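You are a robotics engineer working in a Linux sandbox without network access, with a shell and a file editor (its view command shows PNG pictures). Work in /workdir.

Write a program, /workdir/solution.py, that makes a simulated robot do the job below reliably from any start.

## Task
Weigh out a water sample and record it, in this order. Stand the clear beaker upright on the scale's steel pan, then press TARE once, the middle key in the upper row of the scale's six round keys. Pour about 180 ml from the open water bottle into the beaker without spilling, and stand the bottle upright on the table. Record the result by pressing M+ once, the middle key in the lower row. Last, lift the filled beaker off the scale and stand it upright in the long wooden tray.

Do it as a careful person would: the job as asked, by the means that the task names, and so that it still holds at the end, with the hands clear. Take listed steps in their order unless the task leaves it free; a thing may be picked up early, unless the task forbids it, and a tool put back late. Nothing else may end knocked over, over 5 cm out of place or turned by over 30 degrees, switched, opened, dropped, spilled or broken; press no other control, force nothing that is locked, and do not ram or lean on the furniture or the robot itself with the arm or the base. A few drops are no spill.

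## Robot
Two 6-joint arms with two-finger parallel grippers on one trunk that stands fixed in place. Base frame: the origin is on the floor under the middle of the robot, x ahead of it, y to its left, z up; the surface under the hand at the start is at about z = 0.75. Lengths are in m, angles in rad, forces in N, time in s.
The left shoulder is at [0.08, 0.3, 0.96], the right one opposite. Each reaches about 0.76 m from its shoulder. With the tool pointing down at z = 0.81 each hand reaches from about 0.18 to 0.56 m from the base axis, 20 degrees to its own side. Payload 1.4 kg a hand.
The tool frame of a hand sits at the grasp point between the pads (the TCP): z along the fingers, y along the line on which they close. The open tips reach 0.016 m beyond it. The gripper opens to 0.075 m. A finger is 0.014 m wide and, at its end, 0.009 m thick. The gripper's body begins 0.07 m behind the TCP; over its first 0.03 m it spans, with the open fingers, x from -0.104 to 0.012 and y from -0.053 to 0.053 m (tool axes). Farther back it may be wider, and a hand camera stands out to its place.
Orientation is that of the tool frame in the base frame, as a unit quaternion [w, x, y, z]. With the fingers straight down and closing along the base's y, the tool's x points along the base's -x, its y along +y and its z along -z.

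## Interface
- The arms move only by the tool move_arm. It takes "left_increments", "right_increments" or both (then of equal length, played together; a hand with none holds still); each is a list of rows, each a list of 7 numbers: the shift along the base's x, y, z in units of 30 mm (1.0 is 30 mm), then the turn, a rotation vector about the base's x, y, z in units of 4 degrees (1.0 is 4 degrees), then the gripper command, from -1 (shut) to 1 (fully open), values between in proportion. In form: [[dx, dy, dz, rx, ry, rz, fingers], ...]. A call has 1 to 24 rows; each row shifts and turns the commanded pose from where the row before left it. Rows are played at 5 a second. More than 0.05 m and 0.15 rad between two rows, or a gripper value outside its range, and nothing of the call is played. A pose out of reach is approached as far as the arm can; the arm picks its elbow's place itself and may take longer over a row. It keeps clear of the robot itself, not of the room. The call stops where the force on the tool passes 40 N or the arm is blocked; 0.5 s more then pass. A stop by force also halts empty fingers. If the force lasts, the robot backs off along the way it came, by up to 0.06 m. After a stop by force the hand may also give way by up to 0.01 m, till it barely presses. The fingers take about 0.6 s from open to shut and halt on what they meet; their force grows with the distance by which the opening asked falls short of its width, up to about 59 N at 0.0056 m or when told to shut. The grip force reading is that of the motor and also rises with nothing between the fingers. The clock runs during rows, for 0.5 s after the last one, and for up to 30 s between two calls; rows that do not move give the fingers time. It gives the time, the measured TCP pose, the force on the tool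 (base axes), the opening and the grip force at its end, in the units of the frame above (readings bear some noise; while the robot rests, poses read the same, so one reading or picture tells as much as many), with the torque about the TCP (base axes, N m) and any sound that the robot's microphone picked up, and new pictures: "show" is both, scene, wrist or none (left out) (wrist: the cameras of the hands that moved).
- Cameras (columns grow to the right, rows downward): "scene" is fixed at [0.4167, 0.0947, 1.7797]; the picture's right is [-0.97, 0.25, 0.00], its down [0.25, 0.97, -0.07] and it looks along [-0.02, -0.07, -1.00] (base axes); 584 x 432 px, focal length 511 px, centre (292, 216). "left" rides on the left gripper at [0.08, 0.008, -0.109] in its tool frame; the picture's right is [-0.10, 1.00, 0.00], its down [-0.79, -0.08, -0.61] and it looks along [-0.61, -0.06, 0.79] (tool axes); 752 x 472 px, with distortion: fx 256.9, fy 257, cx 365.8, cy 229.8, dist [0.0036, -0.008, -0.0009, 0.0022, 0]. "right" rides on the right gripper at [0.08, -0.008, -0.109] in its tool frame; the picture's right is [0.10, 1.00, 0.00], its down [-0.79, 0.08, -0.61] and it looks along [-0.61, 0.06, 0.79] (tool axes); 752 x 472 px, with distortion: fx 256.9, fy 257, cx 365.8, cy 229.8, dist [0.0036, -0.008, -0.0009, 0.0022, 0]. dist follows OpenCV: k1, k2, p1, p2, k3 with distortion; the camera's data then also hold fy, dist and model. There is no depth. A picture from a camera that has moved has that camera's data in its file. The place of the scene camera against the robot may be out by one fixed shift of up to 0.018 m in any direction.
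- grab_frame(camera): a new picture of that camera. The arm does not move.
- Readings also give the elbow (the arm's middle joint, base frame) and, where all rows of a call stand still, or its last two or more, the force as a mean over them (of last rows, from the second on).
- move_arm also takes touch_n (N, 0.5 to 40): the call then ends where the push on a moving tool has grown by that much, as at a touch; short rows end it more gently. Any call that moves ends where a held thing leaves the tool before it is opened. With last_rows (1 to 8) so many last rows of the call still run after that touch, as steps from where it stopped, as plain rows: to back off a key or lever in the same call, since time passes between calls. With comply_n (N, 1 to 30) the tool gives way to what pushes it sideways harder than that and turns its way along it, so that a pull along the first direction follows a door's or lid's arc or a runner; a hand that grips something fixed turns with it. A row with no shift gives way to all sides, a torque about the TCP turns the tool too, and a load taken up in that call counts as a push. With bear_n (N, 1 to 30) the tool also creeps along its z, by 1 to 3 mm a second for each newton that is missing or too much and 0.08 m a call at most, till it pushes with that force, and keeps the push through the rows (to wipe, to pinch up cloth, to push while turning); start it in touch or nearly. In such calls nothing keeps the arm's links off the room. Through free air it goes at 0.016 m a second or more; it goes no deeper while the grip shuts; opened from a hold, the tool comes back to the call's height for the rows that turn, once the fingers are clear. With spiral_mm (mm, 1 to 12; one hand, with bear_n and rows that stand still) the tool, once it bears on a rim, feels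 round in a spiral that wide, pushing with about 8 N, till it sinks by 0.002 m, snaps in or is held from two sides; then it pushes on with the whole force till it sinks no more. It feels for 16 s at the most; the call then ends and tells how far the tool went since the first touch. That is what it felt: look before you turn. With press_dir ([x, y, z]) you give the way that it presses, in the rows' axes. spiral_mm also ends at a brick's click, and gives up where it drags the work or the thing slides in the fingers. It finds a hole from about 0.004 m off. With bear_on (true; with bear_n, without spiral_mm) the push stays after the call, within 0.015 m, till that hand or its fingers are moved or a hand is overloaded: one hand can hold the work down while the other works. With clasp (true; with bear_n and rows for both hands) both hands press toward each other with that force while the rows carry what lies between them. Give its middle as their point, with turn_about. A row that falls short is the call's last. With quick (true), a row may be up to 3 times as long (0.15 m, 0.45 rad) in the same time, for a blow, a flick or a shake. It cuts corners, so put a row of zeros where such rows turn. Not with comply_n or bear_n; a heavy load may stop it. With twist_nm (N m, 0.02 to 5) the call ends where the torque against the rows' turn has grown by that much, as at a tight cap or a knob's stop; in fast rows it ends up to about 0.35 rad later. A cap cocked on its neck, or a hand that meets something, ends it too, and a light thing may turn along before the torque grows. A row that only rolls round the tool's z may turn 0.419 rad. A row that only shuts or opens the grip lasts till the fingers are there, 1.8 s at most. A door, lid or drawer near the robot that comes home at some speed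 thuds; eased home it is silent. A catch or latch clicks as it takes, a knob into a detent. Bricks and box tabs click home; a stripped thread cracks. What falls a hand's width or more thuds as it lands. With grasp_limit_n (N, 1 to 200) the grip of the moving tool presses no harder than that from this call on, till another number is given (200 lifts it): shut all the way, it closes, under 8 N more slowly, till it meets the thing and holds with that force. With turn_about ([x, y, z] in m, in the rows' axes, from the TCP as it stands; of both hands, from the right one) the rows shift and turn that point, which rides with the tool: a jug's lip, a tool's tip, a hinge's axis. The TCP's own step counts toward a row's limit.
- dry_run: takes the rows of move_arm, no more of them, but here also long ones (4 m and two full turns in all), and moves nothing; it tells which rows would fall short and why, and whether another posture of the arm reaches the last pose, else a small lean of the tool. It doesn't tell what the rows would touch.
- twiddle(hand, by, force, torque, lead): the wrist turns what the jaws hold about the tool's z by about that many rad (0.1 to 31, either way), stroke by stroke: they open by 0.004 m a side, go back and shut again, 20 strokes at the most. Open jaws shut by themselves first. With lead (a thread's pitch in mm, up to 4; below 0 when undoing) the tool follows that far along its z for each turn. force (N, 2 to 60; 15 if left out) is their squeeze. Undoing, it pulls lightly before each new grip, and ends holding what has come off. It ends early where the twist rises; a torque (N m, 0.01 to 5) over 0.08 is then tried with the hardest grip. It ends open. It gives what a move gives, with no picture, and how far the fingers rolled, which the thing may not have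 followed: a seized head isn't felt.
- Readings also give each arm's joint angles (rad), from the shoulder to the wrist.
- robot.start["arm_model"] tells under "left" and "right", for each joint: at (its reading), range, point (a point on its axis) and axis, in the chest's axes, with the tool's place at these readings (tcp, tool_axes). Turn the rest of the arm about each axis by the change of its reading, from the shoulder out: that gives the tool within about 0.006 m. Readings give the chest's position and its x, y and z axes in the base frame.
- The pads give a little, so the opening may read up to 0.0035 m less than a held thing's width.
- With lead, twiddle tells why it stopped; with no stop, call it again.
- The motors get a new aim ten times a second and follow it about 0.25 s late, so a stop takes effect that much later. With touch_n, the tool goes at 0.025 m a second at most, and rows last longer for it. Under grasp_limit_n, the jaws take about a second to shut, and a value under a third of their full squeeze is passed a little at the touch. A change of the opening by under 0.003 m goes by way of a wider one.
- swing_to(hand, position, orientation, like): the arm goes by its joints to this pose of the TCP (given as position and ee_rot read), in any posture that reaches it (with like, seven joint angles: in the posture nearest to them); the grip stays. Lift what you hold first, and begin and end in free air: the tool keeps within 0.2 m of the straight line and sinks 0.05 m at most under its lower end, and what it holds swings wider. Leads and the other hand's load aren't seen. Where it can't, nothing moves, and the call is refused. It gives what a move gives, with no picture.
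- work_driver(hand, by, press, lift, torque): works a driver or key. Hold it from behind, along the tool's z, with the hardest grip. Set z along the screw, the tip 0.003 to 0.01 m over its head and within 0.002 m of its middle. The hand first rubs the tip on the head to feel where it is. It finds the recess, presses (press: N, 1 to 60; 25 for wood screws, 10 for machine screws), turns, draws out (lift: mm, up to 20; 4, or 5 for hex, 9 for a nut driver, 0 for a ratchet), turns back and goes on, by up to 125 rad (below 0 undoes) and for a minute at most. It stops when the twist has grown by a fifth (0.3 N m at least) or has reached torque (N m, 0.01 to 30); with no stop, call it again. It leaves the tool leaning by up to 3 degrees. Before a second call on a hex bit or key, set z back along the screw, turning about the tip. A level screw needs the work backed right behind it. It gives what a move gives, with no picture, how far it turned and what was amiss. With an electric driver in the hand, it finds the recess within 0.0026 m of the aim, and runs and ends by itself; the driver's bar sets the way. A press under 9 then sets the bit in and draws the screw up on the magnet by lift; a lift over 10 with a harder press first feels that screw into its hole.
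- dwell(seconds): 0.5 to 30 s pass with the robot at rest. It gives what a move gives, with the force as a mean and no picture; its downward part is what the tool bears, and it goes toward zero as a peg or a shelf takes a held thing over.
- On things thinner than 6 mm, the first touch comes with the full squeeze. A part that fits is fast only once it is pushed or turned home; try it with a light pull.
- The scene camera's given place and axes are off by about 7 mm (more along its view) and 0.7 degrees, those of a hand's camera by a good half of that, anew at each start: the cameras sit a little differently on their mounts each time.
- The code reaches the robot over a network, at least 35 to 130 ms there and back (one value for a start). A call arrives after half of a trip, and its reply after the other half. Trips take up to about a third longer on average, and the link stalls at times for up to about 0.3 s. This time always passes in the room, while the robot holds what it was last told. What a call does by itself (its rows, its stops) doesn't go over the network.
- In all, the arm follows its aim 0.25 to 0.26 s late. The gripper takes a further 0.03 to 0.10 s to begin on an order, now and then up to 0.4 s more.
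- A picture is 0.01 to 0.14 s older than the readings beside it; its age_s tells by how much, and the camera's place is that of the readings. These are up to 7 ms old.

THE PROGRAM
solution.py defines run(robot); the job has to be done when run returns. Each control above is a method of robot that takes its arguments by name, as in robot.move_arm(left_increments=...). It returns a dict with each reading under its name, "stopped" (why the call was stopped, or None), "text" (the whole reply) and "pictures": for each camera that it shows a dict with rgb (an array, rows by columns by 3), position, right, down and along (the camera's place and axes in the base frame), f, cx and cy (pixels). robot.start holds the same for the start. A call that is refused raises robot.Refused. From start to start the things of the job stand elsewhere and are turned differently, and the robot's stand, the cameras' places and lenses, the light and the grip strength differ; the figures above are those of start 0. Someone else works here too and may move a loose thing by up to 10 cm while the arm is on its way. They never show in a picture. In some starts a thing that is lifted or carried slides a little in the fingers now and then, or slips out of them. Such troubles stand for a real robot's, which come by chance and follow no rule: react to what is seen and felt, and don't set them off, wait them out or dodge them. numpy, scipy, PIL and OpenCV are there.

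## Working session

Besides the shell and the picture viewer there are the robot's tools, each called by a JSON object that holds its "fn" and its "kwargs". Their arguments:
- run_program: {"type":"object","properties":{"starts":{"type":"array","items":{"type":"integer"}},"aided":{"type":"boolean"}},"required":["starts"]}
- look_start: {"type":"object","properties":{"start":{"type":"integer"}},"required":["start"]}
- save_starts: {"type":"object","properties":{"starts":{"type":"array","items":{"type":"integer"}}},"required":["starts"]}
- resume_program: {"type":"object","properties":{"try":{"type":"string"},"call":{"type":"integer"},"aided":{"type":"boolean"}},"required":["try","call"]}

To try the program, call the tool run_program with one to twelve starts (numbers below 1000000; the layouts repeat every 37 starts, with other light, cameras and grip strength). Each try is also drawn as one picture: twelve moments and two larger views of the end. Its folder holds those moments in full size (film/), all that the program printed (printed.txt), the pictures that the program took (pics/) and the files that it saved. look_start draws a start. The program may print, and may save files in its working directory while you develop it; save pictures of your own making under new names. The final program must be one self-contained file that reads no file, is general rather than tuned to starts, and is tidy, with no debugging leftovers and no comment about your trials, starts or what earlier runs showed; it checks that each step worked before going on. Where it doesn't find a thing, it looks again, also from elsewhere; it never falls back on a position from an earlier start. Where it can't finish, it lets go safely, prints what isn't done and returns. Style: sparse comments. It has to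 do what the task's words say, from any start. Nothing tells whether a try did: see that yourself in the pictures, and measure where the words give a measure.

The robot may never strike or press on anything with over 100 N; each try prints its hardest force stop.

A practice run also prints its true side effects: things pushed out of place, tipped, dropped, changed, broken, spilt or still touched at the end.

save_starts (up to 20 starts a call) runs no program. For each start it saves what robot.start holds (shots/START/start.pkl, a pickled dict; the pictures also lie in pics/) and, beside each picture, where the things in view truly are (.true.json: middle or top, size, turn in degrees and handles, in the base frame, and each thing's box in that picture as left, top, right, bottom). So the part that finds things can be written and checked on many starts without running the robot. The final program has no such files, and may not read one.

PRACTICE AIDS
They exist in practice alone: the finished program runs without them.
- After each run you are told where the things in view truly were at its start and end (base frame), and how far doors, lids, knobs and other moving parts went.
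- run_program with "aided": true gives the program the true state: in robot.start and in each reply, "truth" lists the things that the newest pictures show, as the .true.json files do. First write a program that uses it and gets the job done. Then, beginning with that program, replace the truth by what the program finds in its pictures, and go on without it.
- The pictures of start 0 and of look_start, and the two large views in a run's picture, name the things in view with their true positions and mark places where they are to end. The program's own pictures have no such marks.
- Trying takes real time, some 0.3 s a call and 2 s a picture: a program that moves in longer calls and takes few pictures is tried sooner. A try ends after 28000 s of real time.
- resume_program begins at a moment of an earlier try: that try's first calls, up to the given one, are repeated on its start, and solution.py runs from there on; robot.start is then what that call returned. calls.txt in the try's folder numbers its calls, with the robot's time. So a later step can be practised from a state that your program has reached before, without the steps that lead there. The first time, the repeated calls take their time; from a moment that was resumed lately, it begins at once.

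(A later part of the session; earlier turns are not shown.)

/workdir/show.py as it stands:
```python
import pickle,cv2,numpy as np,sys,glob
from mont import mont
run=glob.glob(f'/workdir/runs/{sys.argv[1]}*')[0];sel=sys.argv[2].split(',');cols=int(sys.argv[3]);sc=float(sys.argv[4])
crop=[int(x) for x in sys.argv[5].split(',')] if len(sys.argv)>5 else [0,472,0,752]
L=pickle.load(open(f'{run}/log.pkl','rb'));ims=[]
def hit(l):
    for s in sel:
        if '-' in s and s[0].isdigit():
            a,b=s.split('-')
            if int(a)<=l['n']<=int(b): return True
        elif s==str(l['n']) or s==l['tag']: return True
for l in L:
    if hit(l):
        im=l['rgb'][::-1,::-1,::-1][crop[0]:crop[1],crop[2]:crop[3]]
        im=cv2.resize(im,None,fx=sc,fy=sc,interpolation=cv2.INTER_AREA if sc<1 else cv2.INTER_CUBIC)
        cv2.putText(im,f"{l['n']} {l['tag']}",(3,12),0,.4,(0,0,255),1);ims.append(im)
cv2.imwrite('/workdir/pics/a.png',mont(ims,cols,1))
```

```bash
cd /workdir/dev; cat src/40_display.py src/50_things.py
```

```text
DIGIT_CENTRES = (-100.1, -86.7, -73.3, -60.0, -46.6)
SEGMENTS = np.array([[(-1.6, 6.5), (1.6, 6.5)], [(3.8, 4.4), (3.8, 2.2)], [(3.8, -2.2), (3.8, -4.4)],
                     [(-1.6, -6.4), (1.6, -6.4)], [(-3.8, -4.4), (-3.8, -2.2)], [(-3.8, 2.2), (-3.8, 4.4)],
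                     [(-1.4, 0), (1.4, 0)], [(0, 3.2), (0, -3.2)]])
GLYPHS = {"0": "abcdef", "1": "bc", "2": "abdeg", "3": "abcdg", "4": "bcfg", "5": "acdfg", "6": "acdefg",
          "7": "abc", "8": "abcdefg", "9": "abcdfg", "-": "g", " ": ""}
GLYPH_SEGMENTS = np.array([[name in lit for name in "abcdefg"] for lit in GLYPHS.values()], float)


def read_display(view, panel):
    """The grams that the display shows, or None where it cannot be read."""
    spots = SEGMENTS + SEGMENTS[..., 1:] * [0.11, 0] + np.array([(u, 10) for u in DIGIT_CENTRES])[:, None, None]
    span = np.arange(-1.5, 1.6, 0.5)
    shifts = np.dstack(np.meshgrid(span, span)).reshape(-1, 1, 1, 1, 2)
    redness = view.rgb[..., 0] - view.rgb[..., 1]
    levels = sample(redness, view.project(apply(panel, on_panel(spots + shifts)))).mean(-1)
    levels = levels[..., :7] - levels[..., 7:]
    levels = levels[np.maximum(levels, 0).sum((1, 2)).argmax()]
    bright = levels.max(1)
    if np.median(bright) < 12:
        return None
    levels = np.clip(levels / np.maximum(0.85 * bright, 0.6 * np.median(bright))[:, None], 0, 1)
    misfit = ((levels[:, None] - GLYPH_SEGMENTS) ** 2).sum(-1)
    text = "".join(list(GLYPHS)[i] for i in misfit.argmin(1)).strip()
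    ranked = np.sort(misfit, 1)
    note('display', repr(text), ranked[:, 0].max().round(2), (ranked[:, 1] - ranked[:, 0]).min().round(2), np.median(bright).round())  #dbg
    if ranked[:, 0].max() > 1 or (ranked[:, 1] - ranked[:, 0]).min() < 0.1 or not text.lstrip("-").isdigit() or len(text) < 4:
        return None
    return int(text)


BEAKER_RADIUS, BEAKER_HEIGHT = 0.035, 0.095
BOTTLE_HEIGHT, MOUTH_RADIUS, RING_HEIGHT, RING_RADIUS = 0.213, 0.012, 0.199, 0.0158
TRAY_SIZE, TRAY_FLOOR, TRAY_RIM = np.array([0.3, 0.125]), 0.006, 0.016


def around(view, bases, model, axis=Z):
    """Pixels of a round thing's points (towards the camera, sideways, up) for each place of its base."""
    towards = view.pose[:3, 3] - bases
    towards -= np.outer(towards @ axis, axis)
    towards /= norm(towards, axis=1)[:, None]
    axes = np.stack([towards, np.cross(axis, towards), np.broadcast_to(axis, towards.shape)], 1)
    return view.project(bases[:, None] + model @ axes)


def circle(radius, height, angles):
    return np.stack([radius * np.cos(angles), radius * np.sin(angles), np.full(len(angles), height)], -1)


def side_lines(profile, spacing):
    return [outline([(0.003, side * radius, height) for radius, height in profile], spacing) for side in (-1, 1)]


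def outline_match(view, width, lines, axis=Z):
    """How well the picture's edges run along these lines of a round thing."""
    down, right = np.gradient(blur(np.sqrt(view.rgb.mean(-1)), 0.7))
    energy = blur(right * right + down * down, 1.0)
    flow = blur(np.dstack([down * down - right * right, -2 * right * down]), 1.0) / (energy + 0.01)[..., None]
    flow = blur(flow * hand_mask(view)[..., None], max(0.5, width))
    starts, ends = np.concatenate([line[:-1] for line in lines]), np.concatenate([line[1:] for line in lines])
    model = np.r_[0.55 * starts + 0.45 * ends, 0.45 * starts + 0.55 * ends]

    def match(bases):
        first, second = np.split(around(view, bases, model, axis), 2, axis=1)
        x, y = np.moveaxis(second - first, -1, 0)
        along = np.dstack([x * x - y * y, 2 * x * y]) / (x * x + y * y + 1e-9)[..., None]
        middle = (first + second) / 2
        return ((sample(flow, middle) * along).sum(-1) * view.inside(middle)).mean(-1)

    return match


def beaker_match(view, width):
    rings = [circle(radius, height, np.linspace(0, 2 * np.pi, count + 1))
             for radius, height, count in ((0.0345, 0.0945, 32), (0.026, 0.003, 16), (0.0345, 0.001, 16))]
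    return outline_match(view, width, rings + side_lines([(0.0345, 0.01), (0.0345, 0.09)], 0.008))


def band(radius, height, beside):
    """Points on the near half of a coloured band, each paired with a point just off it."""
    on = circle(radius, height, np.arcsin(np.linspace(-0.9, 0.9, 9)))
    ends = circle(radius - 0.002, height, rad([-70, 70, -70, 70]))
    return np.r_[on, ends], np.r_[on + beside * Z, ends + np.outer([-1, 1, -1, 1], 0.005 * Y)]


def bottle_match(view, width, axis=Z):
    """How well its outline, the label's blue borders and the yellow neck ring show where a bottle would be."""
    red, green, blue = np.moveaxis(blur(view.rgb, max(0.5, width)), -1, 0)
    blueness = np.maximum((blue - red) / (blue + red + 30), -0.06)
    yellowness = (green - blue) / (green + blue + 30) - np.maximum((red - green) / (red + green + 30), 0)
    parts = [(blueness, 0.2, band(0.032, 0.0605, -0.005)), (blueness, 0.1, band(0.032, 0.1095, -0.005)),
             (yellowness, 0.2, band(RING_RADIUS, RING_HEIGHT, -0.007))]
    borders = [circle(0.032, height, rad(np.linspace(-70, 70, 8))) for height in (0.0595, 0.1095)]
    edges = outline_match(view, width, borders + side_lines([(0.0315, 0.015), (0.0315, 0.136), (0.0135, 0.186)], 0.012), axis)

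    def match(bases):
        total = edges(bases) / 2
        for image, contrast, (on, off) in parts:
            pixels = around(view, bases, np.r_[on, off], axis)
            first, second = np.split(sample(image, pixels), 2, axis=1)
            total += (np.tanh((first - second) / contrast) * view.inside(pixels[:, :len(on)])).mean(-1) / 6
        return total

    return match


def locate(matcher, views, centre, reach):
    """The best place for a thing's base within reach of a centre, and its mean match in these views."""
    def scores(bases, step):
        total = -0.02 * ((bases[:, 2] - centre[2]) / 0.008) ** 2
        for number, view in enumerate(views):
            if (number, step) not in matches:
                matches[number, step] = matcher(view, 0.35 * step * view.focal[0] / norm(view.pose[:3, 3] - centre - 0.05 * Z))
            seen = np.flatnonzero(view.inside(view.project(bases + 0.07 * Z)))
            for first in range(0, len(seen), 4000):
                total[seen[first:first + 4000]] += matches[number, step](bases[seen[first:first + 4000]]) / len(views)
        return total

    def grid(middle, reach, step):
        spans = [np.arange(-round(r / step), round(r / step) + 1) * step for r in reach]
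        return middle + np.stack(np.meshgrid(*spans), -1).reshape(-1, 3)

    matches, found = {}, []
    coarse = 0.006 if max(reach) > 0.15 else 0.004
    bases = grid(centre, (*reach, 0 if max(reach) > 0.15 else 0.008), coarse)
    score = scores(bases, coarse)
    for _ in range(3):
        best = bases[score.argmax()]
        score[norm(bases - best, axis=1) < 0.02] = -1
        for step in (0.002, 0.001, 0.0005):
            near = grid(best, np.array([5, 5, 3]) * step, step)
            fine = scores(near, step)
            best = near[fine.argmax()]
        found.append((best, fine.max()))
    return max(found, key=lambda f: f[1])


def hand_mask(view):
    """1 where the picture shows the room, 0 where the gripper may hide it."""
    mask = np.ones(view.rgb.shape[:2], np.float32)
    for side in (-1, 1):
        finger = [(x, side * (view.gap / 2 + y), z) for x, y, z in
                  ((0.009, -0.003, 0.02), (-0.008, -0.003, 0.02), (0.009, 0.007, 0.02), (0.016, 0.028, -0.07),
                   (0.016, -0.003, -0.07), (-0.104, -0.003, -0.07), (-0.104, 0.028, -0.07))]
        body = [(x, side * y, z) for x in (0.016, -0.104) for y in (0, 0.06) for z in (-0.065, -0.11)]
        for corners in (finger, body):
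            cv2.fillConvexPoly(mask, cv2.convexHull(view.project(apply(view.tool, corners)).astype(np.int32)), 0)
    return mask


def find_tray(views, centre, reach, headings):
    """The long rectangle that is darker wood than the table around it: middle, heading and match."""
    step, half = 0.003, 60
    u, v = np.meshgrid(*[np.arange(-half - round(r / step), half + round(r / step) + 1) * step for r in reach])
    points = np.dstack([u + centre[0], v + centre[1], np.full(u.shape, TABLE + 0.012)])
    layers = []
    for view in views:
        pixels = view.project(points)
        red, green, blue = np.moveaxis(sample(view.rgb, pixels), -1, 0)
        wood = (red > 1.15 * green) & (green > 1.15 * blue)
        seen = view.inside(pixels) * sample(hand_mask(view), pixels)
        layers.append((np.log(green + 10).astype(np.float32), (seen * wood).astype(np.float32)))
    best = (-1, None, None)
    for heading in headings:
        R = turn(Z * rad(heading))[:2, :2]
        total = 0
        for sign, side in ((1, 0), (-1, 0), (1, 1), (-1, 1)):
            normal, along = sign * R[:, side], R[:, 1 - side]
            count = (3, 8)[side]
            spots = normal * TRAY_SIZE[side] / 2 + np.outer(np.linspace(-0.43, 0.43, count), along * TRAY_SIZE[1 - side])
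            contrast = 0
            for shade, usable in layers:
                outer, inner = slide(shade, normal * 0.007 / step), slide(shade, -normal * 0.005 / step)
                contrast += np.tanh((outer - inner) / 0.3) * slide(usable, normal * 0.007 / step) * slide(usable, -normal * 0.005 / step)
            contrast = blur(contrast / len(layers), 1)
            for x, y in np.round(spots / step).astype(int) + half:
                total += contrast[y:y + u.shape[0] - 2 * half, x:x + u.shape[1] - 2 * half] / 22
        _, match, _, (x, y) = cv2.minMaxLoc(total)
        if match > best[0]:
            best = (match, np.array([*points[y + half, x + half, :2], TABLE + TRAY_FLOOR]), heading)
    return best[1], best[2], best[0]


def slide(image, by):
    shift = np.array([[1, 0, -by[0]], [0, 1, -by[1]]])
    return cv2.warpAffine(image, shift, image.shape[::-1], borderMode=cv2.BORDER_REPLICATE)
```

```bash
cd /workdir/dev; cat src/90_job.py
```

```text
# Places in the scale's level axes, from the TARE key.
PAN, PAN_HALF = np.array([-0.062, 0.129, 0.037]), np.array([0.107, 0.096])
PARK = np.array([-0.032, 0.33, -0.07])
SIGHTS = {"right": [(-0.13, -0.23, 55, 35), (-0.2, -0.12, 45, 30), (-0.2, -0.16, 5, 30), (-0.25, -0.36, 15, 20)],
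          "left": [(-0.26, -0.05, 15, 35), (-0.3, -0.16, -10, 40), (-0.25, -0.11, -20, 35), (-0.28, -0.04, -35, 25)]}
WATCH = np.array([-0.07, -0.1, 0.165])

ABOVE_ALL = TABLE + 0.265
PRESS_POINT = np.array([0.005, 0.001, 0.016])
PUSHES = (2.5, 4, 6)
SAMPLE, GRAM = 180, 0.00981
POUR_AXIS, POUR_SPIN = 15, 35
ATTEMPTS = 5


class Thing:
    """A round thing, and the stages of a hand's way to it: distance, height over its base and lift."""

    def __init__(self, name, matcher, least_match, width, weight, squeeze, grip_height, stages):
        self.name, self.matcher, self.least_match = name, matcher, least_match
        self.width, self.weight, self.squeeze, self.grip_height, self.stages = width, weight, squeeze, grip_height, stages
        self.place = self.in_hand = None

    def grasp(self, base, heading, lift):
        return aim(base + 0.003 * level(heading) + self.grip_height * Z, heading, lift)

    def held_at(self, base, heading):
        return frame(turn(Z * rad(heading)), base) @ inv(self.in_hand)


def heading_of(T):
    return bearing(T[:3, 1]) - 90


def lift_of(T):
    return np.degrees(np.arccos(-T[2, 2]))


def nearest_first(values, wanted):
    return sorted(values, key=lambda value: abs(value - wanted))


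class Job:
    def __init__(self, robot):
        _S['job'] = self  #dbg
        self.robot = robot
        self.left, self.right = Arm(robot, "left"), Arm(robot, "right")
        self.scale = Scale((self.left, self.right))
        self.beaker = Thing("beaker", beaker_match, 0.36, 0.069, 1.0, 25, 0.075,
                            [(0.13, 0.22, 30), (0.075, 0.14, 45), (0.07, 0.087, 90), (0.05, 0.079, 90)])
        self.bottle = Thing("bottle", bottle_match, 0.36, 0.06, 4.3, 30, 0.088,
                            [(0.16, 0.265, 40), (0.14, 0.2, 55), (0.09, 0.14, 65), (0.052, 0.098, 90)])
        self.tray = None
        self.grams = self.tilt = 0
        for arm in self.scale.arms:
            arm.backdrop = [View(arm, robot.start["pictures"][arm.hand]).rgb[..., 1]]

    # Looking

    @property
    def floor(self):
        return self.scale.at(PARK)[2]

    def look_from(self, arm, place, heading, lift):
        arm.travel(arm.pick([aim(place, heading, l)] for l in nearest_first(range(10, 81, 5), lift))[0])
        return arm.look()

    def calibrate(self, view):
        if view.arm.tips is None:
            tips = find_fingertips(view)
            view.arm.tips = None if tips is None else (view, tips)
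        return self.scale.see(view)

    def tour(self, arm):
        views = []
        for x, y, heading, lift in SIGHTS[arm.hand]:
            place = (*self.scale.at((x, y, 0))[:2], ABOVE_ALL)
            views.append(self.look_from(arm, place, self.scale.heading + heading, lift))
            self.calibrate(views[-1])
        return views

    def survey(self):
        tag('survey')  #dbg
        for arm in self.scale.arms:
            arm.travel(aim((*arm.pose[:2, 3], ABOVE_ALL), 0, 20))
        for x, y, heading in ((0.45, -0.2, 50), (0.42, -0.1, 25), (0.5, -0.25, 70), (0.42, -0.25, 5), (0.42, -0.25, -30)):
            views = [self.look_from(self.right, (x, y, ABOVE_ALL), heading, 35)]
            if self.calibrate(views[0]) is not None:
                break
        else:
            raise Failed("the scale was not found")
        views += self.tour(self.right)
        tag('survey left')  #dbg
        views += self.tour(self.left)
        note('state', np.degrees(self.scale.state[:6]), self.scale.state[6:9] * 1000, np.degrees(self.scale.state[12:18]), self.scale.state[18:21] * 1000, self.scale.state[24:27] * 1000, self.scale.heading)  #dbg
        self.search(self.bottle, views)
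        self.search(self.beaker, views)

    def search(self, thing, views):
        """Look for a thing all over the table and the pan."""
        table = np.r_[self.scale.at((-0.06, -0.02, 0))[:2], self.floor]
        found = [locate(thing.matcher, views, *area) for area in ((table, (0.27, 0.42)), (self.scale.at(PAN), PAN_HALF))]
        thing.place, match = max(found, key=lambda f: f[1])
        report(thing, thing.place, match, 'search')  #dbg

    def follow_up(self, thing, view, wide):
        """Find a thing again near its last place; gives how far it is from there."""
        place, match = locate(thing.matcher, [view], thing.place, (0.12, 0.12) if wide else (0.016, 0.016))
        report(thing, place, match, 'wide' if wide else 'near')  #dbg
        if match < thing.least_match:
            raise Setback(f"the {thing.name} is not where it was")
        moved, thing.place = norm(place - thing.place), place
        return moved

    def watch(self):
        """Turn the right camera on the display and the pan; gives the picture and the panel's frame in it."""
        self.right.grip = -1
        for shift in (0, 0.03, -0.03):
            view = self.look_from(self.right, self.scale.at(WATCH + shift * X), self.scale.heading + 65, 50)
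            panel = self.scale.see(view)
            if panel is not None:
                return view, panel
        raise Failed("the scale's panel cannot be seen")

    def weigh(self, panel):
        """The display's reading, once it is steady."""
        readings = []
        for _ in range(8):
            readings.append(read_display(self.right.look(), panel))
            if len(readings) > 1 and None not in readings[-2:] and abs(readings[-1] - readings[-2]) <= 1:
                return readings[-1]
            self.robot.dwell(seconds=0.6)
        raise Failed("the display cannot be read")

    def on_pan(self, place):
        return np.all(np.abs(place - self.scale.at(PAN)) < (*PAN_HALF - BEAKER_RADIUS, 0.02))

    # Handling

    def stage(self, arm, thing, heading, distance, height, lift):
        """A tool frame on the way to a thing from which the camera sees its base."""
        def plans():
            for l in nearest_first(range(20, 81, 5), lift):
                eye = apply(aim((height - thing.grip_height + 0.06) * Z, 0, l), arm.mount[:3, 3])
                away = max(distance, eye[0] + eye[2] * np.tan(rad(l + 1)))
                yield [aim(thing.place + height * Z - away * level(heading), heading, l)]
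        return arm.pick(plans(), 0.08)[0]

    def grasp(self, arm, thing, plans, first_stage=0):
        """Go to a thing in stages, looking at each, and close the fingers on it."""
        arm.grip, number = 1.0, first_stage
        for _ in range(3 * len(thing.stages)):
            target = arm.pick(plans(thing.place), 0.15)[0] if number <= max(first_stage, 2) else target
            heading, lift = heading_of(target), lift_of(target)
            distance, height, tilt = thing.stages[number]
            tag(f'{thing.name} stage {number}')  #dbg
            pose = self.stage(arm, thing, heading, distance, height, min(tilt, lift))
            if number < 2:
                arm.travel(pose)
            else:
                arm.move(pose, 0.07)
            moved = self.follow_up(thing, arm.look(), number < 2)
            if number >= 2 and moved > 0.019:
                raise Setback(f"the {thing.name} has moved")
            number += moved < 0.03
            if number == len(thing.stages):
                break
        else:
            raise Setback(f"the {thing.name} keeps moving")
        tag(f'{thing.name} in')  #dbg
        target, ahead = thing.grasp(thing.place, heading, lift), level(heading)
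        arm.move(shifted(target, -0.038 * ahead), 0.04)
        arm.point_at(apply(target, 0.01 * Z), 0.01 * Z, ahead, 0.002)
        arm.shift(ahead * (ahead @ (target[:3, 3] - arm.pose[:3, 3])), 0.04)
        arm.look()  #dbg
        arm.fingers(-1, thing.squeeze)
        if abs(arm.gap - thing.width) > 0.0052:
            raise Setback(f"the fingers did not close round the {thing.name}")
        across = arm.pose[:3, 1]
        thing.place = thing.place - across * (across @ (thing.place - arm.pose[:3, 3]))
        thing.in_hand = inv(arm.pose) @ frame(turn(Z * rad(heading)), thing.place)
        arm.held, arm.point = thing, apply(thing.in_hand, 0.8 * thing.grip_height * Z)
        tell(arm, thing)  #dbg

    def check_hold(self, arm):
        if abs(arm.gap - arm.held.width) > 0.0052:
            raise Setback(f"the {arm.held.name} has slipped")

    def lift(self, arm):
        thing = arm.held
        tag(f'{thing.name} lift')  #dbg
        arm.move(thing.held_at(thing.place + 0.025 * Z, heading_of(arm.planned)), 0.03, force=thing.weight * Z)
        tell(arm, thing)  #dbg
        self.check_hold(arm)

    def carry(self, arm, base, heading=None, speed=0.09):
        arm.move(arm.held.held_at(base, bearing(base - arm.shoulder) if heading is None else heading), speed)
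        tell(arm, arm.held)  #dbg
        self.check_hold(arm)

    def over_pan(self, place):
        return np.r_[place[:2], self.scale.at(PAN)[2] + 0.035]

    def set_down(self, arm, base):
        """Lower the held thing until its weight is off the arm, and open the fingers."""
        thing, heading = arm.held, heading_of(arm.planned)
        tag(f'{thing.name} down')  #dbg
        arm.move(thing.held_at(base + 0.02 * Z, heading), 0.06)
        tell(arm, thing)  #dbg
        arm.move(thing.held_at(base - 0.002 * Z, heading), 0.02)
        arm.follow([arm.goal] * 8, force=-1.2 * Z)
        thing.place = np.r_[(arm.pose @ thing.in_hand)[:2, 3], base[2]]
        tell(arm, thing)  #dbg
        arm.relax()
        arm.fingers(1)
        arm.held = None

    def withdraw(self, arm):
        tag('withdraw')  #dbg
        T = arm.planned
        back = -level(heading_of(T))
        if T[2, 3] < ABOVE_ALL - 0.02:
            arm.shift(0.045 * back + 0.025 * Z, 0.05)
            place = (*(T[:3, 3] + 0.08 * back)[:2], ABOVE_ALL)
            arm.move(arm.pick([aim(place, heading_of(T), l)] for l in nearest_first(range(20, 81, 5), 50))[0], 0.12)

    def inspect(self, arm, thing):
        """Check from above that a thing stands where it was left."""
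        arm.travel(self.stage(arm, thing, heading_of(arm.planned), *thing.stages[0]))
        self.follow_up(thing, arm.look(), False)

    def persist(self, step, arm, thing):
        """Do a step; after a setback, free the hand, find the thing anew and begin again."""
        for attempt in range(ATTEMPTS):
            try:
                return step()
            except Setback as setback:
                print(f"{setback}; trying again")
                note('SETBACK', setback)  #dbg
                self.let_go(arm)
                self.search(thing, self.tour(arm))
        raise Failed(f"the {thing.name} could not be handled")

    def let_go(self, arm):
        thing = arm.held
        if thing and arm.gap > 0.015:
            arm.move(thing.held_at(np.r_[thing.place[:2], (arm.pose @ thing.in_hand)[2, 3]], heading_of(arm.planned)), 0.06)
            self.set_down(arm, thing.place)
        arm.held = None
        arm.relax()
        arm.fingers(1)
        self.withdraw(arm)

    # The steps

    def bottle_plans(self, lifts):
        def plans(place):
            for lift in lifts:
                for heading in (0, -15, -30, -45, -60):
                    grasp = self.bottle.grasp(place, heading, lift)
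                    yield [grasp, aim(place + 0.1 * Z - 0.1 * level(heading), heading, lift - 5)]
        return plans

    def beaker_plans(self, goal):
        def plans(place):
            for lift in (55, 60, 65, 70, 75):
                yield [self.beaker.grasp(base, bearing(base - self.right.shoulder), lift)
                       for base in (place, self.over_pan(place), goal, self.over_pan(goal))]
        return plans

    def park_bottle(self):
        park = self.scale.at(PARK)
        self.carry(self.left, self.over_pan(park), self.scale.heading)
        self.set_down(self.left, park)

    def clear_way(self):
        """Move the bottle from before the scale to its side, and hold it there ready for pouring."""
        arm, bottle = self.left, self.bottle
        if bottle.place[1] < self.scale.at(PARK)[1] - 0.04:
            self.grasp(arm, bottle, self.bottle_plans((75, 70, 65)))
            self.lift(arm)
            self.carry(arm, self.over_pan(bottle.place), heading_of(arm.planned))
            self.park_bottle()
            self.grasp(arm, bottle, self.bottle_plans((80, 75)), len(bottle.stages) - 1)
        else:
            self.grasp(arm, bottle, self.bottle_plans((80, 75)))

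    def load_scale(self):
        arm, beaker = self.right, self.beaker
        if not self.on_pan(beaker.place):
            spot = self.scale.at(PAN + (-0.04, -0.035, 0))
            self.grasp(arm, beaker, self.beaker_plans(spot))
            self.lift(arm)
            self.carry(arm, self.over_pan(beaker.place))
            self.carry(arm, self.over_pan(spot))
            self.set_down(arm, spot)
            self.withdraw(arm)
        tag('check pan')  #dbg
        view, panel = self.watch()
        self.follow_up(beaker, view, False)
        if not self.on_pan(beaker.place) or self.weigh(panel) < 20:
            raise Setback("the beaker does not stand on the pan")

    def press(self, key, force):
        """Steer the fingertip over a key by the camera and give it one push; tells whether it clicked."""
        arm, normal = self.right, self.scale.panel[:3, 2]
        tag('press')  #dbg
        place = apply(self.scale.panel, on_panel(key))
        turns = [aim(place, self.scale.heading + 70 - 30 * s, 55 + 15 * s, -35 * s) for s in np.linspace(0, 1, 9)]
        T = arm.pick(([shifted(T, gap * normal - T[:3, :3] @ PRESS_POINT) for gap in (0, 0.04)] for T in turns), 0.18)[0]
        clear = shifted(T, 0.07 * normal - 0.02 * T[:3, 2])
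        arm.grip, arm.point, arm.clicks = -1, PRESS_POINT, 0
        arm.travel(clear)
        arm.move(shifted(T, 0.03 * normal))
        for gap in (0.017, 0.011, 0.011, 0.011, 0.011):
            panel = self.scale.see(arm.look())
            if panel is None or arm.clicks:
                break
            off = apply(inv(panel), apply(arm.pose, PRESS_POINT)) - on_panel(key)
            note('tip', off * 1000, keys())  #dbg
            if norm(off[:2]) < 0.0018 and off[2] < 0.015:
                arm.shift((KEY_HEIGHT + 0.0015 - off[2]) * normal, 0.008)
                tip_report(self, key)  #dbg
                if not arm.clicks:
                    arm.shift(-0.002 * normal, 0.008, force=-force * normal)
                    tip_report(self, key)  #dbg
                break
            if abs(off[2] - gap) > 0.003:
                arm.shift((gap - off[2]) * normal, 0.02)
            arm.point_at(apply(panel, on_panel(key)), PRESS_POINT, normal, 0.001)
        arm.shift(0.025 * normal, 0.08, force=np.zeros(3))
        arm.move(clear)
        note('clicks', arm.clicks)  #dbg
        return arm.clicks > 0

    def tare(self):
        for force in PUSHES:
            clicked = self.press(TARE, force)
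            if abs(self.weigh(self.watch()[1])) <= 1:
                return
            if clicked:
                break
        raise Failed("the display did not go to zero")

    def pour_pose(self, tilt):
        """The left tool's frame with the bottle's lip over the beaker and the hand above the bottle."""
        axis = self.scale.heading + POUR_AXIS
        R = turn(level(axis) * rad(tilt)) @ turn(Z * rad(axis))
        over = np.interp(tilt, (45, 60, 70, 80), (0.095, 0.055, 0.04, 0.03))
        lip = self.beaker.place + (BEAKER_HEIGHT + over) * Z + 0.012 * level(axis + 90)
        return frame(R @ turn(Z * rad(-POUR_SPIN)), lip - R @ [0, -MOUTH_RADIUS, BOTTLE_HEIGHT]) @ inv(self.bottle.in_hand)

    def tip(self, tilt, rate):
        start, self.tilt = self.tilt, tilt
        rows = max(1, round(5 * abs(tilt - start) / rate))
        self.left.point = apply(self.bottle.in_hand, (0, 0, 0.072 + 0.025 * (tilt / 90) ** 3))
        self.left.trace([self.pour_pose(start + s * (tilt - start)) for s in eased(rows)], rest=0,
                        force=(self.bottle.weight - self.grams * GRAM) * Z)

    def fill(self, panel):
        """Steer the flow by the display, ever slower, until what is under way completes the sample."""
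        last = self.left.clock - 1
        while self.tilt < 105:
            reading = read_display(self.right.look(), panel)
            if reading is None or not -3 < reading - self.grams < 70:
                return
            flow = (reading - self.grams) / (self.left.clock - last)
            self.grams, last = reading, self.left.clock
            pour_report(self, self.tilt, flow)  #dbg
            if self.grams + 1.3 * flow >= SAMPLE:
                return
            wanted = np.clip(0.2 * (SAMPLE - self.grams), 4, 16)
            self.tip(self.tilt + (1.5 if self.grams < 2 else np.clip(flow / 25 + 0.05 * (wanted - flow), 0, 1)), 10)

    def pour(self):
        arm, bottle = self.left, self.bottle
        if arm.held is None:
            self.clear_way()
        view, panel = self.watch()
        self.lift(arm)
        self.carry(arm, self.over_pan(bottle.place) + 0.005 * Z, self.scale.heading + POUR_AXIS - POUR_SPIN)
        tag('tilt')  #dbg
        self.follow_up(self.beaker, self.right.look(), False)
        self.beaker.place[2] = self.scale.at(PAN)[2]
        self.tilt = 45
        arm.move(self.pour_pose(45), 0.06)
        tell(arm, bottle)  #dbg
        self.right.look()  #dbg
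        self.tip(62, 8)
        tag('pour')  #dbg
        for _ in range(4):
            self.fill(panel)
            reached = self.tilt
            tag('untilt')  #dbg
            self.tip(reached - 10, 25)
            self.grams = self.weigh(panel)
            note('poured', self.grams)  #dbg
            if self.grams > SAMPLE - 6:
                break
            self.tip(reached - 3, 10)
        self.tip(45, 15)
        bottle.weight -= self.grams * GRAM
        self.beaker.weight += self.grams * GRAM
        self.park_bottle()
        self.withdraw(arm)
        self.inspect(arm, bottle)

    def record(self):
        if not any(self.press(MEMORY_PLUS, force) for force in PUSHES):
            raise Failed("M+ did not click")
        self.follow_up(self.beaker, self.watch()[0], True)

    def unload_scale(self):
        arm, beaker = self.right, self.beaker
        tag('tray')  #dbg
        arm.grip = 1.0
        views = [self.look_from(arm, (*self.scale.at((x, y, 0))[:2], ABOVE_ALL), heading, 20)
                 for x, y, heading in ((-0.22, -0.2, -20), (-0.25, -0.32, 15))]
        spot, heading, match = find_tray(views[-1:], self.scale.at((-0.1, -0.25, 0)), (0.2, 0.15), range(0, 180, 5))
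        spot, heading, match = find_tray(views, spot, (0.02, 0.02), range(heading - 4, heading + 5))
        tray_report(spot, heading, match)  #dbg
        self.look_from(self.left, (*self.scale.at((-0.22, 0.04, 0))[:2], ABOVE_ALL), -55, 30)
        self.left.travel(aim((0.38, 0.3, ABOVE_ALL), 0, 30))
        self.grasp(arm, beaker, self.beaker_plans(spot))
        self.lift(arm)
        self.carry(arm, self.over_pan(beaker.place))
        self.carry(arm, np.r_[spot[:2], spot[2] + 0.14])
        self.look_from(self.left, (*self.scale.at((-0.22, 0.04, 0))[:2], ABOVE_ALL), -55, 30)
        self.carry(arm, spot + 0.04 * Z)
        self.left.look()
        self.set_down(arm, spot)
        self.withdraw(arm)
        self.inspect(arm, beaker)
        self.left.look()

    def steps(self):
        return [("find the things", self.survey),
                ("move the bottle aside", lambda: self.persist(self.clear_way, self.left, self.bottle)),
                ("stand the beaker on the pan", lambda: self.persist(self.load_scale, self.right, self.beaker)),
                ("press TARE", self.tare),
                ("pour the sample and stand the bottle on the table", self.pour),
                ("press M+", self.record),
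                ("stand the beaker in the tray", lambda: self.persist(self.unload_scale, self.right, self.beaker))]


def run(robot):
    job = Job(robot)
    steps = job.steps()
    for number, (_, step) in enumerate(steps):
        try:
            step()
        except (Failed, robot.Refused) as reason:
            note('FAILED', reason, _tb.format_exc())  #dbg
            print(f"Stopped because {reason}. Not done: " + "; ".join(name for name, _ in steps[number:]))
            return
    print(f"Done: {job.grams} g of water weighed out and recorded.")
```

```bash
cd /workdir/dev; cat dbg.py; cat build.py; cat off.py; cat show.py; cat sumr.py; cat dist.py; cat ed.py; ls ../runs; df -h /workdir | tail -1; free -m
```

```text
import pickle as _pickle, traceback as _tb, time as _time
np.set_printoptions(precision=2, suppress=True, linewidth=200)
_OUT = []
_LOG = []
_S = dict(truth={}, tag='', clock=0, n=0, job=None, reply=None)


def note(*a):
    if not _OUT: _OUT.append(open('out.txt', 'w') if _S['job'] is not None or _S['n'] else None)
    print(f"[{_S['n']} {_S['clock']:.0f}s]", *a, file=_OUT[0], flush=True)


def tag(t):
    _S['tag'] = t
    note('==', t)


def trace(arm, reply, rows):
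    e = apart(arm.planned, arm.pose)
    extra = [ln for ln in reply['text'].split('\n') if not ln.startswith(('left_', 'right_', 'chest', 'clock', 'left joints', 'right joints'))]
    note('  ', arm.hand[0], rows, 'at', (arm.pose[:3, 3] * 1000).round().astype(int), 'err', (e[:3] * 1000).round(1), np.degrees(e[3:]).round(1), 'gap', arm.gap, 'F', reply[arm.hand + '_ft_force'], *extra)


def keep(view):
    if not _S['n']: return
    j = _S['job']
    _LOG.append(dict(n=_S['n'], tag=_S['tag'], hand=view.arm.hand, rgb=view.rgb.astype(np.uint8), q=view.q, gap=view.gap, pose=view.pose, tool=view.tool, focal=view.focal, centre=view.centre,
                     distortion=view.distortion, truth={k: dict(v) for k, v in _S['truth'].items()}, fresh=[t['name'] for t in _S['reply'].get('truth', [])], state=j.scale.state.copy(), clock=_S['clock'], view=view))


def true_place(name):
    T = _S['truth']
    return _S['job'].scale.at(np.array(T[name]['centre']) - T['tare key']['centre'] + [0, -.0009, .0011])


_NAMES = dict(beaker='lab beaker', bottle='water bottle')
_HALF = dict(beaker=0.047, bottle=0.106)


def true_base(thing):
    return true_place(_NAMES[thing.name]) - _HALF[thing.name] * Z


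def report(thing, place, match, what):
    T = _S['truth']
    e = ((place - true_base(thing)) * 1000).round(1) if 'tare key' in T and _NAMES[thing.name] in T else ''
    note('FOUND', thing.name, what, (place * 1000).round(), 'match', round(match, 2), 'error', e)


def tell(arm, thing):
    if not _S['truth']: return
    arm.look()
    t = _S['truth'][_NAMES[thing.name]]
    mid = apply(thing.in_hand, _HALF[thing.name] * Z)
    note('HELD', thing.name, (true_base(thing) * 1000).round(), 'tilt', t.get('tilt'), 'slide in tool', ((apply(inv(arm.pose), true_place(_NAMES[thing.name])) - mid) * 1000).round(1), 'fresh' if _NAMES[thing.name] in [t['name'] for t in _S['reply'].get('truth', [])] else 'stale')


def keys():
    return {k: t['now'] for k, t in _S['truth'].items() if k.endswith('key') and t.get('now', 0) > 0.00005}


def tip_report(job, key):
    view = job.right.look()
    T = align_panel(view, job.scale.panel, (2, 1))[0]
    note('tip', (apply(inv(T), apply(view.tool, PRESS_POINT)) - on_panel(key)) * 1000, keys(), 'clicks', job.right.clicks)


def pour_report(job, tilt, flow):
    t = _S['truth'].get('water bottle')
    extra = ''
    if t:
        mid = apply(job.left.pose @ job.bottle.in_hand, 0.106 * Z)
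        extra = (t.get('tilt'), ((true_place('water bottle') - mid) * 1000).round(1), {k: v for k, v in _S['truth']['lab beaker'].items() if k not in ('name', 'centre', 'tilt', 'yaw', 'size', 'foot_top_z', 'box')})
    note('POUR', round(_S['clock'], 2), 'tilt', round(tilt, 1), 'grams', job.grams, 'flow', round(flow, 1), *extra)


def tray_report(spot, heading, match):
    T = _S['truth']
    e = (((spot - true_place('wooden weight tray')) * 1000).round(1), T['wooden weight tray']['yaw']) if 'wooden weight tray' in T else ''
    note('TRAY', (spot * 1000).round(), heading, 'match', round(match, 2), 'error', *e)


class _Proxy:
    def __init__(s, robot):
        s.robot, s.start, s.Refused = robot, robot.start, robot.Refused
        for t in s.start.get('truth', []): _S['truth'][t['name']] = t

    def __getattr__(s, name):
        def call(**k):
            r = getattr(s.robot, name)(**k)
            _S['n'] += 1
            _S['clock'] = r.get('clock', _S['clock'])
            _S['reply'] = r
            for t in r.get('truth', []): _S['truth'][t['name']] = t
            return r
        return call


_run = run


def run(robot):
    t0 = _time.process_time()
    try:
        _run(_Proxy(robot))
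    except Exception:
        note(_tb.format_exc())
        print(_tb.format_exc()[-600:])
    finally:
        for l in _LOG:
            v = l.pop('view')
            l['final_pose'], l['final_state'], l['mount'] = v.pose, _S['job'].scale.state, v.arm.mount
        _pickle.dump(_LOG, open('log.pkl', 'wb'))
        note('cpu', round(_time.process_time() - t0))
import glob,sys,re
src=''.join(open(f).read() for f in sorted(glob.glob('/workdir/dev/src/*.py')))
if 'final' in sys.argv:
    src=''.join(l for l in src.splitlines(True) if '#dbg' not in l).rstrip()+'\n'
else:
    src+=open('/workdir/dev/dbg.py').read()
    for f in sys.argv[1:]: src+='\n'+open('/workdir/dev/'+f).read()
open('/workdir/solution.py','w').write(src)
open('/workdir/dev/sol.py','w').write(src)
compile(src,'s','exec')
from sol import *
import sol,pickle,glob,sys,time
sys.path.insert(0,'/workdir')
from mont import mont
sol.note=lambda *a: None
class V(View):
    pose=None;tool=None
    def __init__(s,l,final=False):
        s.l=l;s.rgb=l['rgb'].astype(np.float32);s.pose=l['final_pose'] if final else l['pose'];s.tool=l['tool'];s.focal=l['focal'];s.centre=l['centre'];s.distortion=l['distortion'];s.gap=l['gap']
        s.state=l['final_state'] if final else l['state'];s.n=l['n'];s.tag=l['tag'];s.maps={}
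    def true(s,name):
        T=s.l['truth'];return s.state[24:27]+turn(Z*s.state[27])@(np.array(T[name]['centre'])-T['tare key']['centre']+[0,-.0009,.0011])
def views(run,final=False): return {l['n']:V(l,final) for l in pickle.load(open(glob.glob(f'/workdir/runs/{run}*')[0]+'/log.pkl','rb'))}
def save(ims,cols,sc=1): cv2.imwrite('/workdir/pics/a.png',mont([np.clip(i,0,255).astype(np.uint8)[:,:,::-1] for i in ims],cols,sc))
import sys,glob,re
for d in sorted(glob.glob(f'/workdir/runs/{sys.argv[1]}*')):
    t=open(d+'/out.txt').read().splitlines()
    o=[]
    for l in t:
        if re.search('SETBACK|FAILED|TRAY|poured|out of reach|stopped|thud|crack',l): o.append(re.sub(r'\s+',' ',l)[:170])
        elif re.search(r'\] clicks',l): o.append(l)
    print(d.split('/')[-1],' | '.join(o))
import sys,glob,re,numpy as np
for d in sorted(glob.glob(f'/workdir/runs/{sys.argv[1]}*')):
    t=open(d+'/out.txt').read().splitlines();o=[];last={};prev=None
    for l in t:
        m=re.search(r'\[(\d+) .*HELD (\w+) \[(.*?)\] tilt (\S+) slide in tool \[(.*?)\]',l)
        if m:
            s=np.array(m[5].split(),float)
            if prev is not None and prev[0]==m[2] and (np.abs(s-prev[1]).max()>5.5 or 3<float(m[4])<40 or 50<float(m[4])): o.append(f'{m[1]} {m[2]} slide {prev[1]}->{s} tilt {m[4]}')
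            prev=(m[2],s);last.pop(m[2],0)
        m=re.search(r'\[(\d+) .*FOUND (\w+) (\w+) \[(.*?)\] match (\S+)(?: error \[(.*?)\])?',l)
        if m:
            p=np.array(m[4].split(),float)
            if m[2] in last and np.abs(p-last[m[2]]).max()>14: o.append(f'{m[1]} {m[2]} moved {p-last[m[2]]}')
            if m[6] and np.abs(np.array(m[6].split(),float)).max()>10: o.append(f'{m[1]} {m[2]} {m[3]} error {m[6]} match {m[5]}')
            if float(m[5])<.4 and m[3]!='search': o.append(f'{m[1]} {m[2]} low {m[5]}')
            last[m[2]]=p
    print(d.split('/')[-1],' | '.join(o))
class Ed:
    def __init__(e,f): e.f='/workdir/dev/'+f;e.s=open(e.f).read()
    def __enter__(e): return e
    def __exit__(e,t,*a):
        if t is None: open(e.f,'w').write(e.s)
    def __call__(e,a,b):
        assert e.s.count(a)==1,(e.s.count(a),a)
        e.s=e.s.replace(a,b)
    def cut(e,a,b,new):
        i=e.s.index(a);j=e.s.index(b,i) if b else len(e.s);e.s=e.s[:i]+new+e.s[j:]
003_start0
004_start33
004_start35
004_start7
005_start35
006_start35
007_start0
008_start0
009_start0
009_start15
009_start33
010_start0
010_start33
011_start0
011_start15
011_start33
012_start0
012_start15
012_start33
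013_start0
013_start33
014_start1
014_start15
014_start2
014_start3
014_start35
014_start4
014_start7
014_start9
/dev/vda        252G  3.8G   78G   5% /
               total        used        free      shared  buff/cache   available
Mem:            3987         334        2972          13         903        3652
Swap:              0           0           0cat: show.py: No such file or directory
```

```bash
cd /workdir/dev; cat fake.py; ls ../runs/014_start2; ls ../runs/014_start2/* | head -30
```

```text
# kinematic stand-in for a quick check of the motion plan
import sol,pickle,json,glob,sys,numpy as np,io,contextlib
from sol import *
NAMES=dict(beaker='lab beaker',bottle='water bottle')
class Fake:
    class Refused(Exception): pass
    def __init__(f,s):
        f.start=pickle.load(open(f'../shots/{s}/start.pkl','rb'))
        f.T0={t['name']:t for g in glob.glob(f'../shots/{s}/pics/*.true.json') for t in json.load(open(g))['things']}
        f.r=dict(f.start);f.calls=f.pics=0
    def move_arm(f,**k):
        f.calls+=1;j=sol._S['job'];f.r['text']='';f.r['clock']=f.calls*1.0
        for b in j.scale.arms:
            h=b.hand;rows=k.get(h+'_increments',[])
            for r in rows:
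                r=np.array(r);assert norm(r[:3])*.03<.05 and norm(r[3:6])*rad(4)<.15
            if not rows: continue
            T=b.chain.pose(b.goal);x,y,z,w=Rotation.from_matrix(T[:3,:3]).as_quat()
            th=j.bottle if h=='left' else j.beaker
            f.r.update({h+'_position':T[:3,3],h+'_ee_rot':[w,x,y,z],h+'_joint angles':np.insert(b.goal,2,0),h+'_finger_gap':.075 if b.grip>0 else th.width})
            if sol._S['tag']=='press' and norm(b.force)>1.5: f.r['text']='heard: click'
        return dict(f.r)
    def dwell(f,**k): return dict(f.r)
    def grab_frame(f,camera):
        f.pics+=1
        b=getattr(sol._S['job'],camera);p=dict(f.start['pictures'][camera]);C=b.chain.pose(b.q)@b.given_mount
        p.update(position=C[:3,3],right=C[:3,0],down=C[:3,1],along=C[:3,2]);return dict(pictures={camera:p})
def see(self,view):
    self.state[24:27]=F.T0['tare key']['centre'];self.adopt(self.state);return self.panel
Scale.see=see
def search(self,thing,views): thing.place=np.r_[F.T0[NAMES[thing.name]]['centre'][:2]+SHIFT[thing.name],TABLE]
Job.search=search
def loc(matcher,views,centre,reach):
    v=views[0];j=sol._S['job'];hs=(0,.095) if matcher is beaker_match else (.059,.106)
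    px=v.project(centre+np.outer(hs,Z))
    if not v.inside(px).all(): print(' ',sol._S['tag'],'not in view',px[:,1].round())
    return centre.copy(),1
sol.locate=loc
sol.find_tray=lambda *a:(np.r_[F.T0['wooden weight tray']['centre'][:2],.756],int(F.T0['wooden weight tray']['yaw']),1)
sol.find_fingertips=lambda v:None
def disp(view,panel):
    j=sol._S['job'];t=sol._S['tag']
    if t=='check pan': return 98
    if j.left.held is None or t=='press': return 0
    tilt=np.degrees(np.arccos((j.left.pose@j.bottle.in_hand)[2,2]));F.g=max(F.g,np.interp(tilt,(76,80,90),(0,60,280)));return int(F.g)
sol.read_display=disp
for n in('tip_report','pour_report','tray_report','report','trace','keep','tell'): setattr(sol,n,lambda *a:None)
sol.note=lambda *a: print(' ',sol._S['tag'],*a) if a[0] in('little room','SETBACK','FAILED') else None
old=Arm.trace
def tr(self,targets,**k):
    old(self,targets,**k);m=norm(apart(self.planned,targets[-1])[:3]);r=np.minimum(self.goal-self.chain.low,self.chain.high-self.goal)
    if m>.001 or r.min()<.07: print(' ',sol._S['tag'],self.hand,'miss',round(m,3),'room',r.round(2))
Arm.trace=tr
rng=np.random.default_rng(0)
for s in [int(a) for a in sys.argv[1].split(',')] if sys.argv[1]!='all' else range(37):
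    F=Fake(s);F.g=0;SHIFT={k:rng.uniform(-1,1,2)*float(sys.argv[2]) if len(sys.argv)>2 else np.zeros(2) for k in NAMES}
    print('start',s,*([np.add(F.T0[n]['centre'][:2],SHIFT[k]) for k,n in NAMES.items()] if len(sys.argv)>2 else []))
    with contextlib.redirect_stdout(io.StringIO()) as o: sol._run(F)
    print(''.join(l for l in o.getvalue().splitlines(True) if not l.startswith('Done')),end='')
print(F.calls,F.pics)
calls.txt
film
film.png
log.pkl
out.txt
pics
printed.txt
solution.py
../runs/014_start2/calls.txt
../runs/014_start2/film.png
../runs/014_start2/log.pkl
../runs/014_start2/out.txt
../runs/014_start2/printed.txt
../runs/014_start2/solution.py

../runs/014_start2/film:
00_0s.png
01_0s.png
02_7s.png
03_7s.png
04_7s.png
05_13s.png
06_13s.png
07_21s.png
08_21s.png
09_21s.png
10_21s.png
11_21s.png

../runs/014_start2/pics:
000_left.json
000_left.png
000_right.json
000_right.png
000_scene.json
000_scene.png
005_right.json
005_right.png
```

```bash
cd /workdir; cat show.py 2>/dev/null || find . -name show.py; cat mont.py; cat dev/t52.py | head -40
```

```text
import pickle,cv2,numpy as np,sys,glob
from mont import mont
run=glob.glob(f'/workdir/runs/{sys.argv[1]}*')[0];sel=sys.argv[2].split(',');cols=int(sys.argv[3]);sc=float(sys.argv[4])
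crop=[int(x) for x in sys.argv[5].split(',')] if len(sys.argv)>5 else [0,472,0,752]
L=pickle.load(open(f'{run}/log.pkl','rb'));ims=[]
def hit(l):
    for s in sel:
        if '-' in s and s[0].isdigit():
            a,b=s.split('-')
            if int(a)<=l['n']<=int(b): return True
        elif s==str(l['n']) or s==l['tag']: return True
for l in L:
    if hit(l):
        im=l['rgb'][::-1,::-1,::-1][crop[0]:crop[1],crop[2]:crop[3]]
        im=cv2.resize(im,None,fx=sc,fy=sc,interpolation=cv2.INTER_AREA if sc<1 else cv2.INTER_CUBIC)
        cv2.putText(im,f"{l['n']} {l['tag']}",(3,12),0,.4,(0,0,255),1);ims.append(im)
cv2.imwrite('/workdir/pics/a.png',mont(ims,cols,1))
import pickle,numpy as np,cv2,sys
def mont(ims,cols,scale=1.0):
    ims=[cv2.resize(i,None,fx=scale,fy=scale,interpolation=cv2.INTER_AREA if scale<1 else cv2.INTER_CUBIC) for i in ims]
    h=max(i.shape[0] for i in ims);w=max(i.shape[1] for i in ims)
    rows=(len(ims)+cols-1)//cols
    M=np.zeros((rows*h,cols*w,3),np.uint8)
    for k,i in enumerate(ims): M[k//cols*h:k//cols*h+i.shape[0],k%cols*w:k%cols*w+i.shape[1]]=i
    return M
if __name__=='__main__':
  for b in range(0,36,12):
    ims=[]
    for s in range(b,b+12):
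        d=pickle.load(open(f'shots/{s}/start.pkl','rb'))
        im=d['pictures']['scene']['rgb'][:,:,::-1].copy()
        cv2.putText(im,str(s),(5,25),0,0.9,(0,0,255),2)
        ims.append(im)
    cv2.imwrite(f'pics/m{b}.png',mont(ims,3,1.0))
from sol import *
import pickle
class Rb: pass
rb=Rb();rb.start=pickle.load(open('../shots/0/start.pkl','rb'))
L=Arm(rb,'left');c=L.chain
# retained volume against tilt
g=np.stack(np.meshgrid(np.arange(-.032,.032,.001),np.arange(-.032,.032,.001),np.arange(.002,.213,.001)),-1).reshape(-1,3)
prof=np.interp(g[:,2],(0,.136,.186,.213),(.0315,.0315,.0125,.011));g=g[np.hypot(g[:,0],g[:,1])<prof]
print('total',len(g)/1000,'fill',(g[:,2]<.136).sum()/1000)
print([(t,int((((g-[0,-.011,.213])@turn(X*rad(t)).T)[:,2]<0).sum()/1000)) for t in range(55,100,3)])
def hand(gap=.06):
    P=[]
    for s in(-1,1):
        V=np.array([(.006,s*(gap/2+.003),.016),(-.006,s*(gap/2+.003),.016),(.012,s*(gap/2+.016),-.07),(-.104,s*(gap/2+.016),-.07),(-.104,s*gap/2,-.07)])
        w=np.random.default_rng(0).dirichlet([.2]*5,1500);P.append(w@V)
    P.append(np.stack(np.meshgrid(np.linspace(-.104,.012,20),np.linspace(-.053,.053,20),[-.07,-.085,-.1]),-1).reshape(-1,3))
    return np.concatenate(P)
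H=hand()
a=np.linspace(0,6.3,40);B=np.concatenate([circle(np.interp(h,(0,.136,.186,.196,.199,.213),(.032,.032,.0135,.0135,.0158,.0135)),h,a) for h in np.linspace(0,.213,60)])
def pose(base,tilt,axis,spin,lift,over):
    R=turn(level(axis)*rad(tilt))@turn(Z*rad(axis))
    lip=base+(BEAKER_HEIGHT+over)*Z+.012*level(axis+90)
    F=frame(R,lip-R@[0,-MOUTH_RADIUS,BOTTLE_HEIGHT])
    return F,F@aim(.003*level(-spin)+.088*Z,-spin,lift)
def clear(P,base,pan):
    d=P-base;r=np.hypot(d[:,0],d[:,1]);b=np.hypot(np.maximum(r-.039,0),np.maximum(d[:,2]-.095,0)).min()
    e=np.abs(P-pan)[:,:2]-PAN_HALF;p=norm(np.c_[np.maximum(e,0),np.maximum(P[:,2]-pan[2],0)],axis=1).min()
    return round(b*1000),round(p*1000)
for sx,sy in((.538,.151),(.638,.201)):
  pan=np.array([sx,sy+.026,.857]);base=pan+[-.04,-.035,0]
  for axis,spin in((0,0),(0,30),(15,35),(30,35),(15,45)):
    print(sx,sy,'axis',axis,'spin',spin)
    for tilt in(0,45,60,68,75,90):
        over=np.interp(tilt,(0,45,60,70,80),(.15,.09,.05,.035,.028))
        F,T=pose(base,tilt,axis,spin,78,over);q,m=c.solve(T,c.home)
        if tilt in (0,60,68,90): print('   ',tilt,np.degrees(q).round(),round(m,3),'room',round(L.room(T),2),'hand',clear(apply(T,H),base,pan),'bottle',clear(apply(F,B),base,pan))
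```

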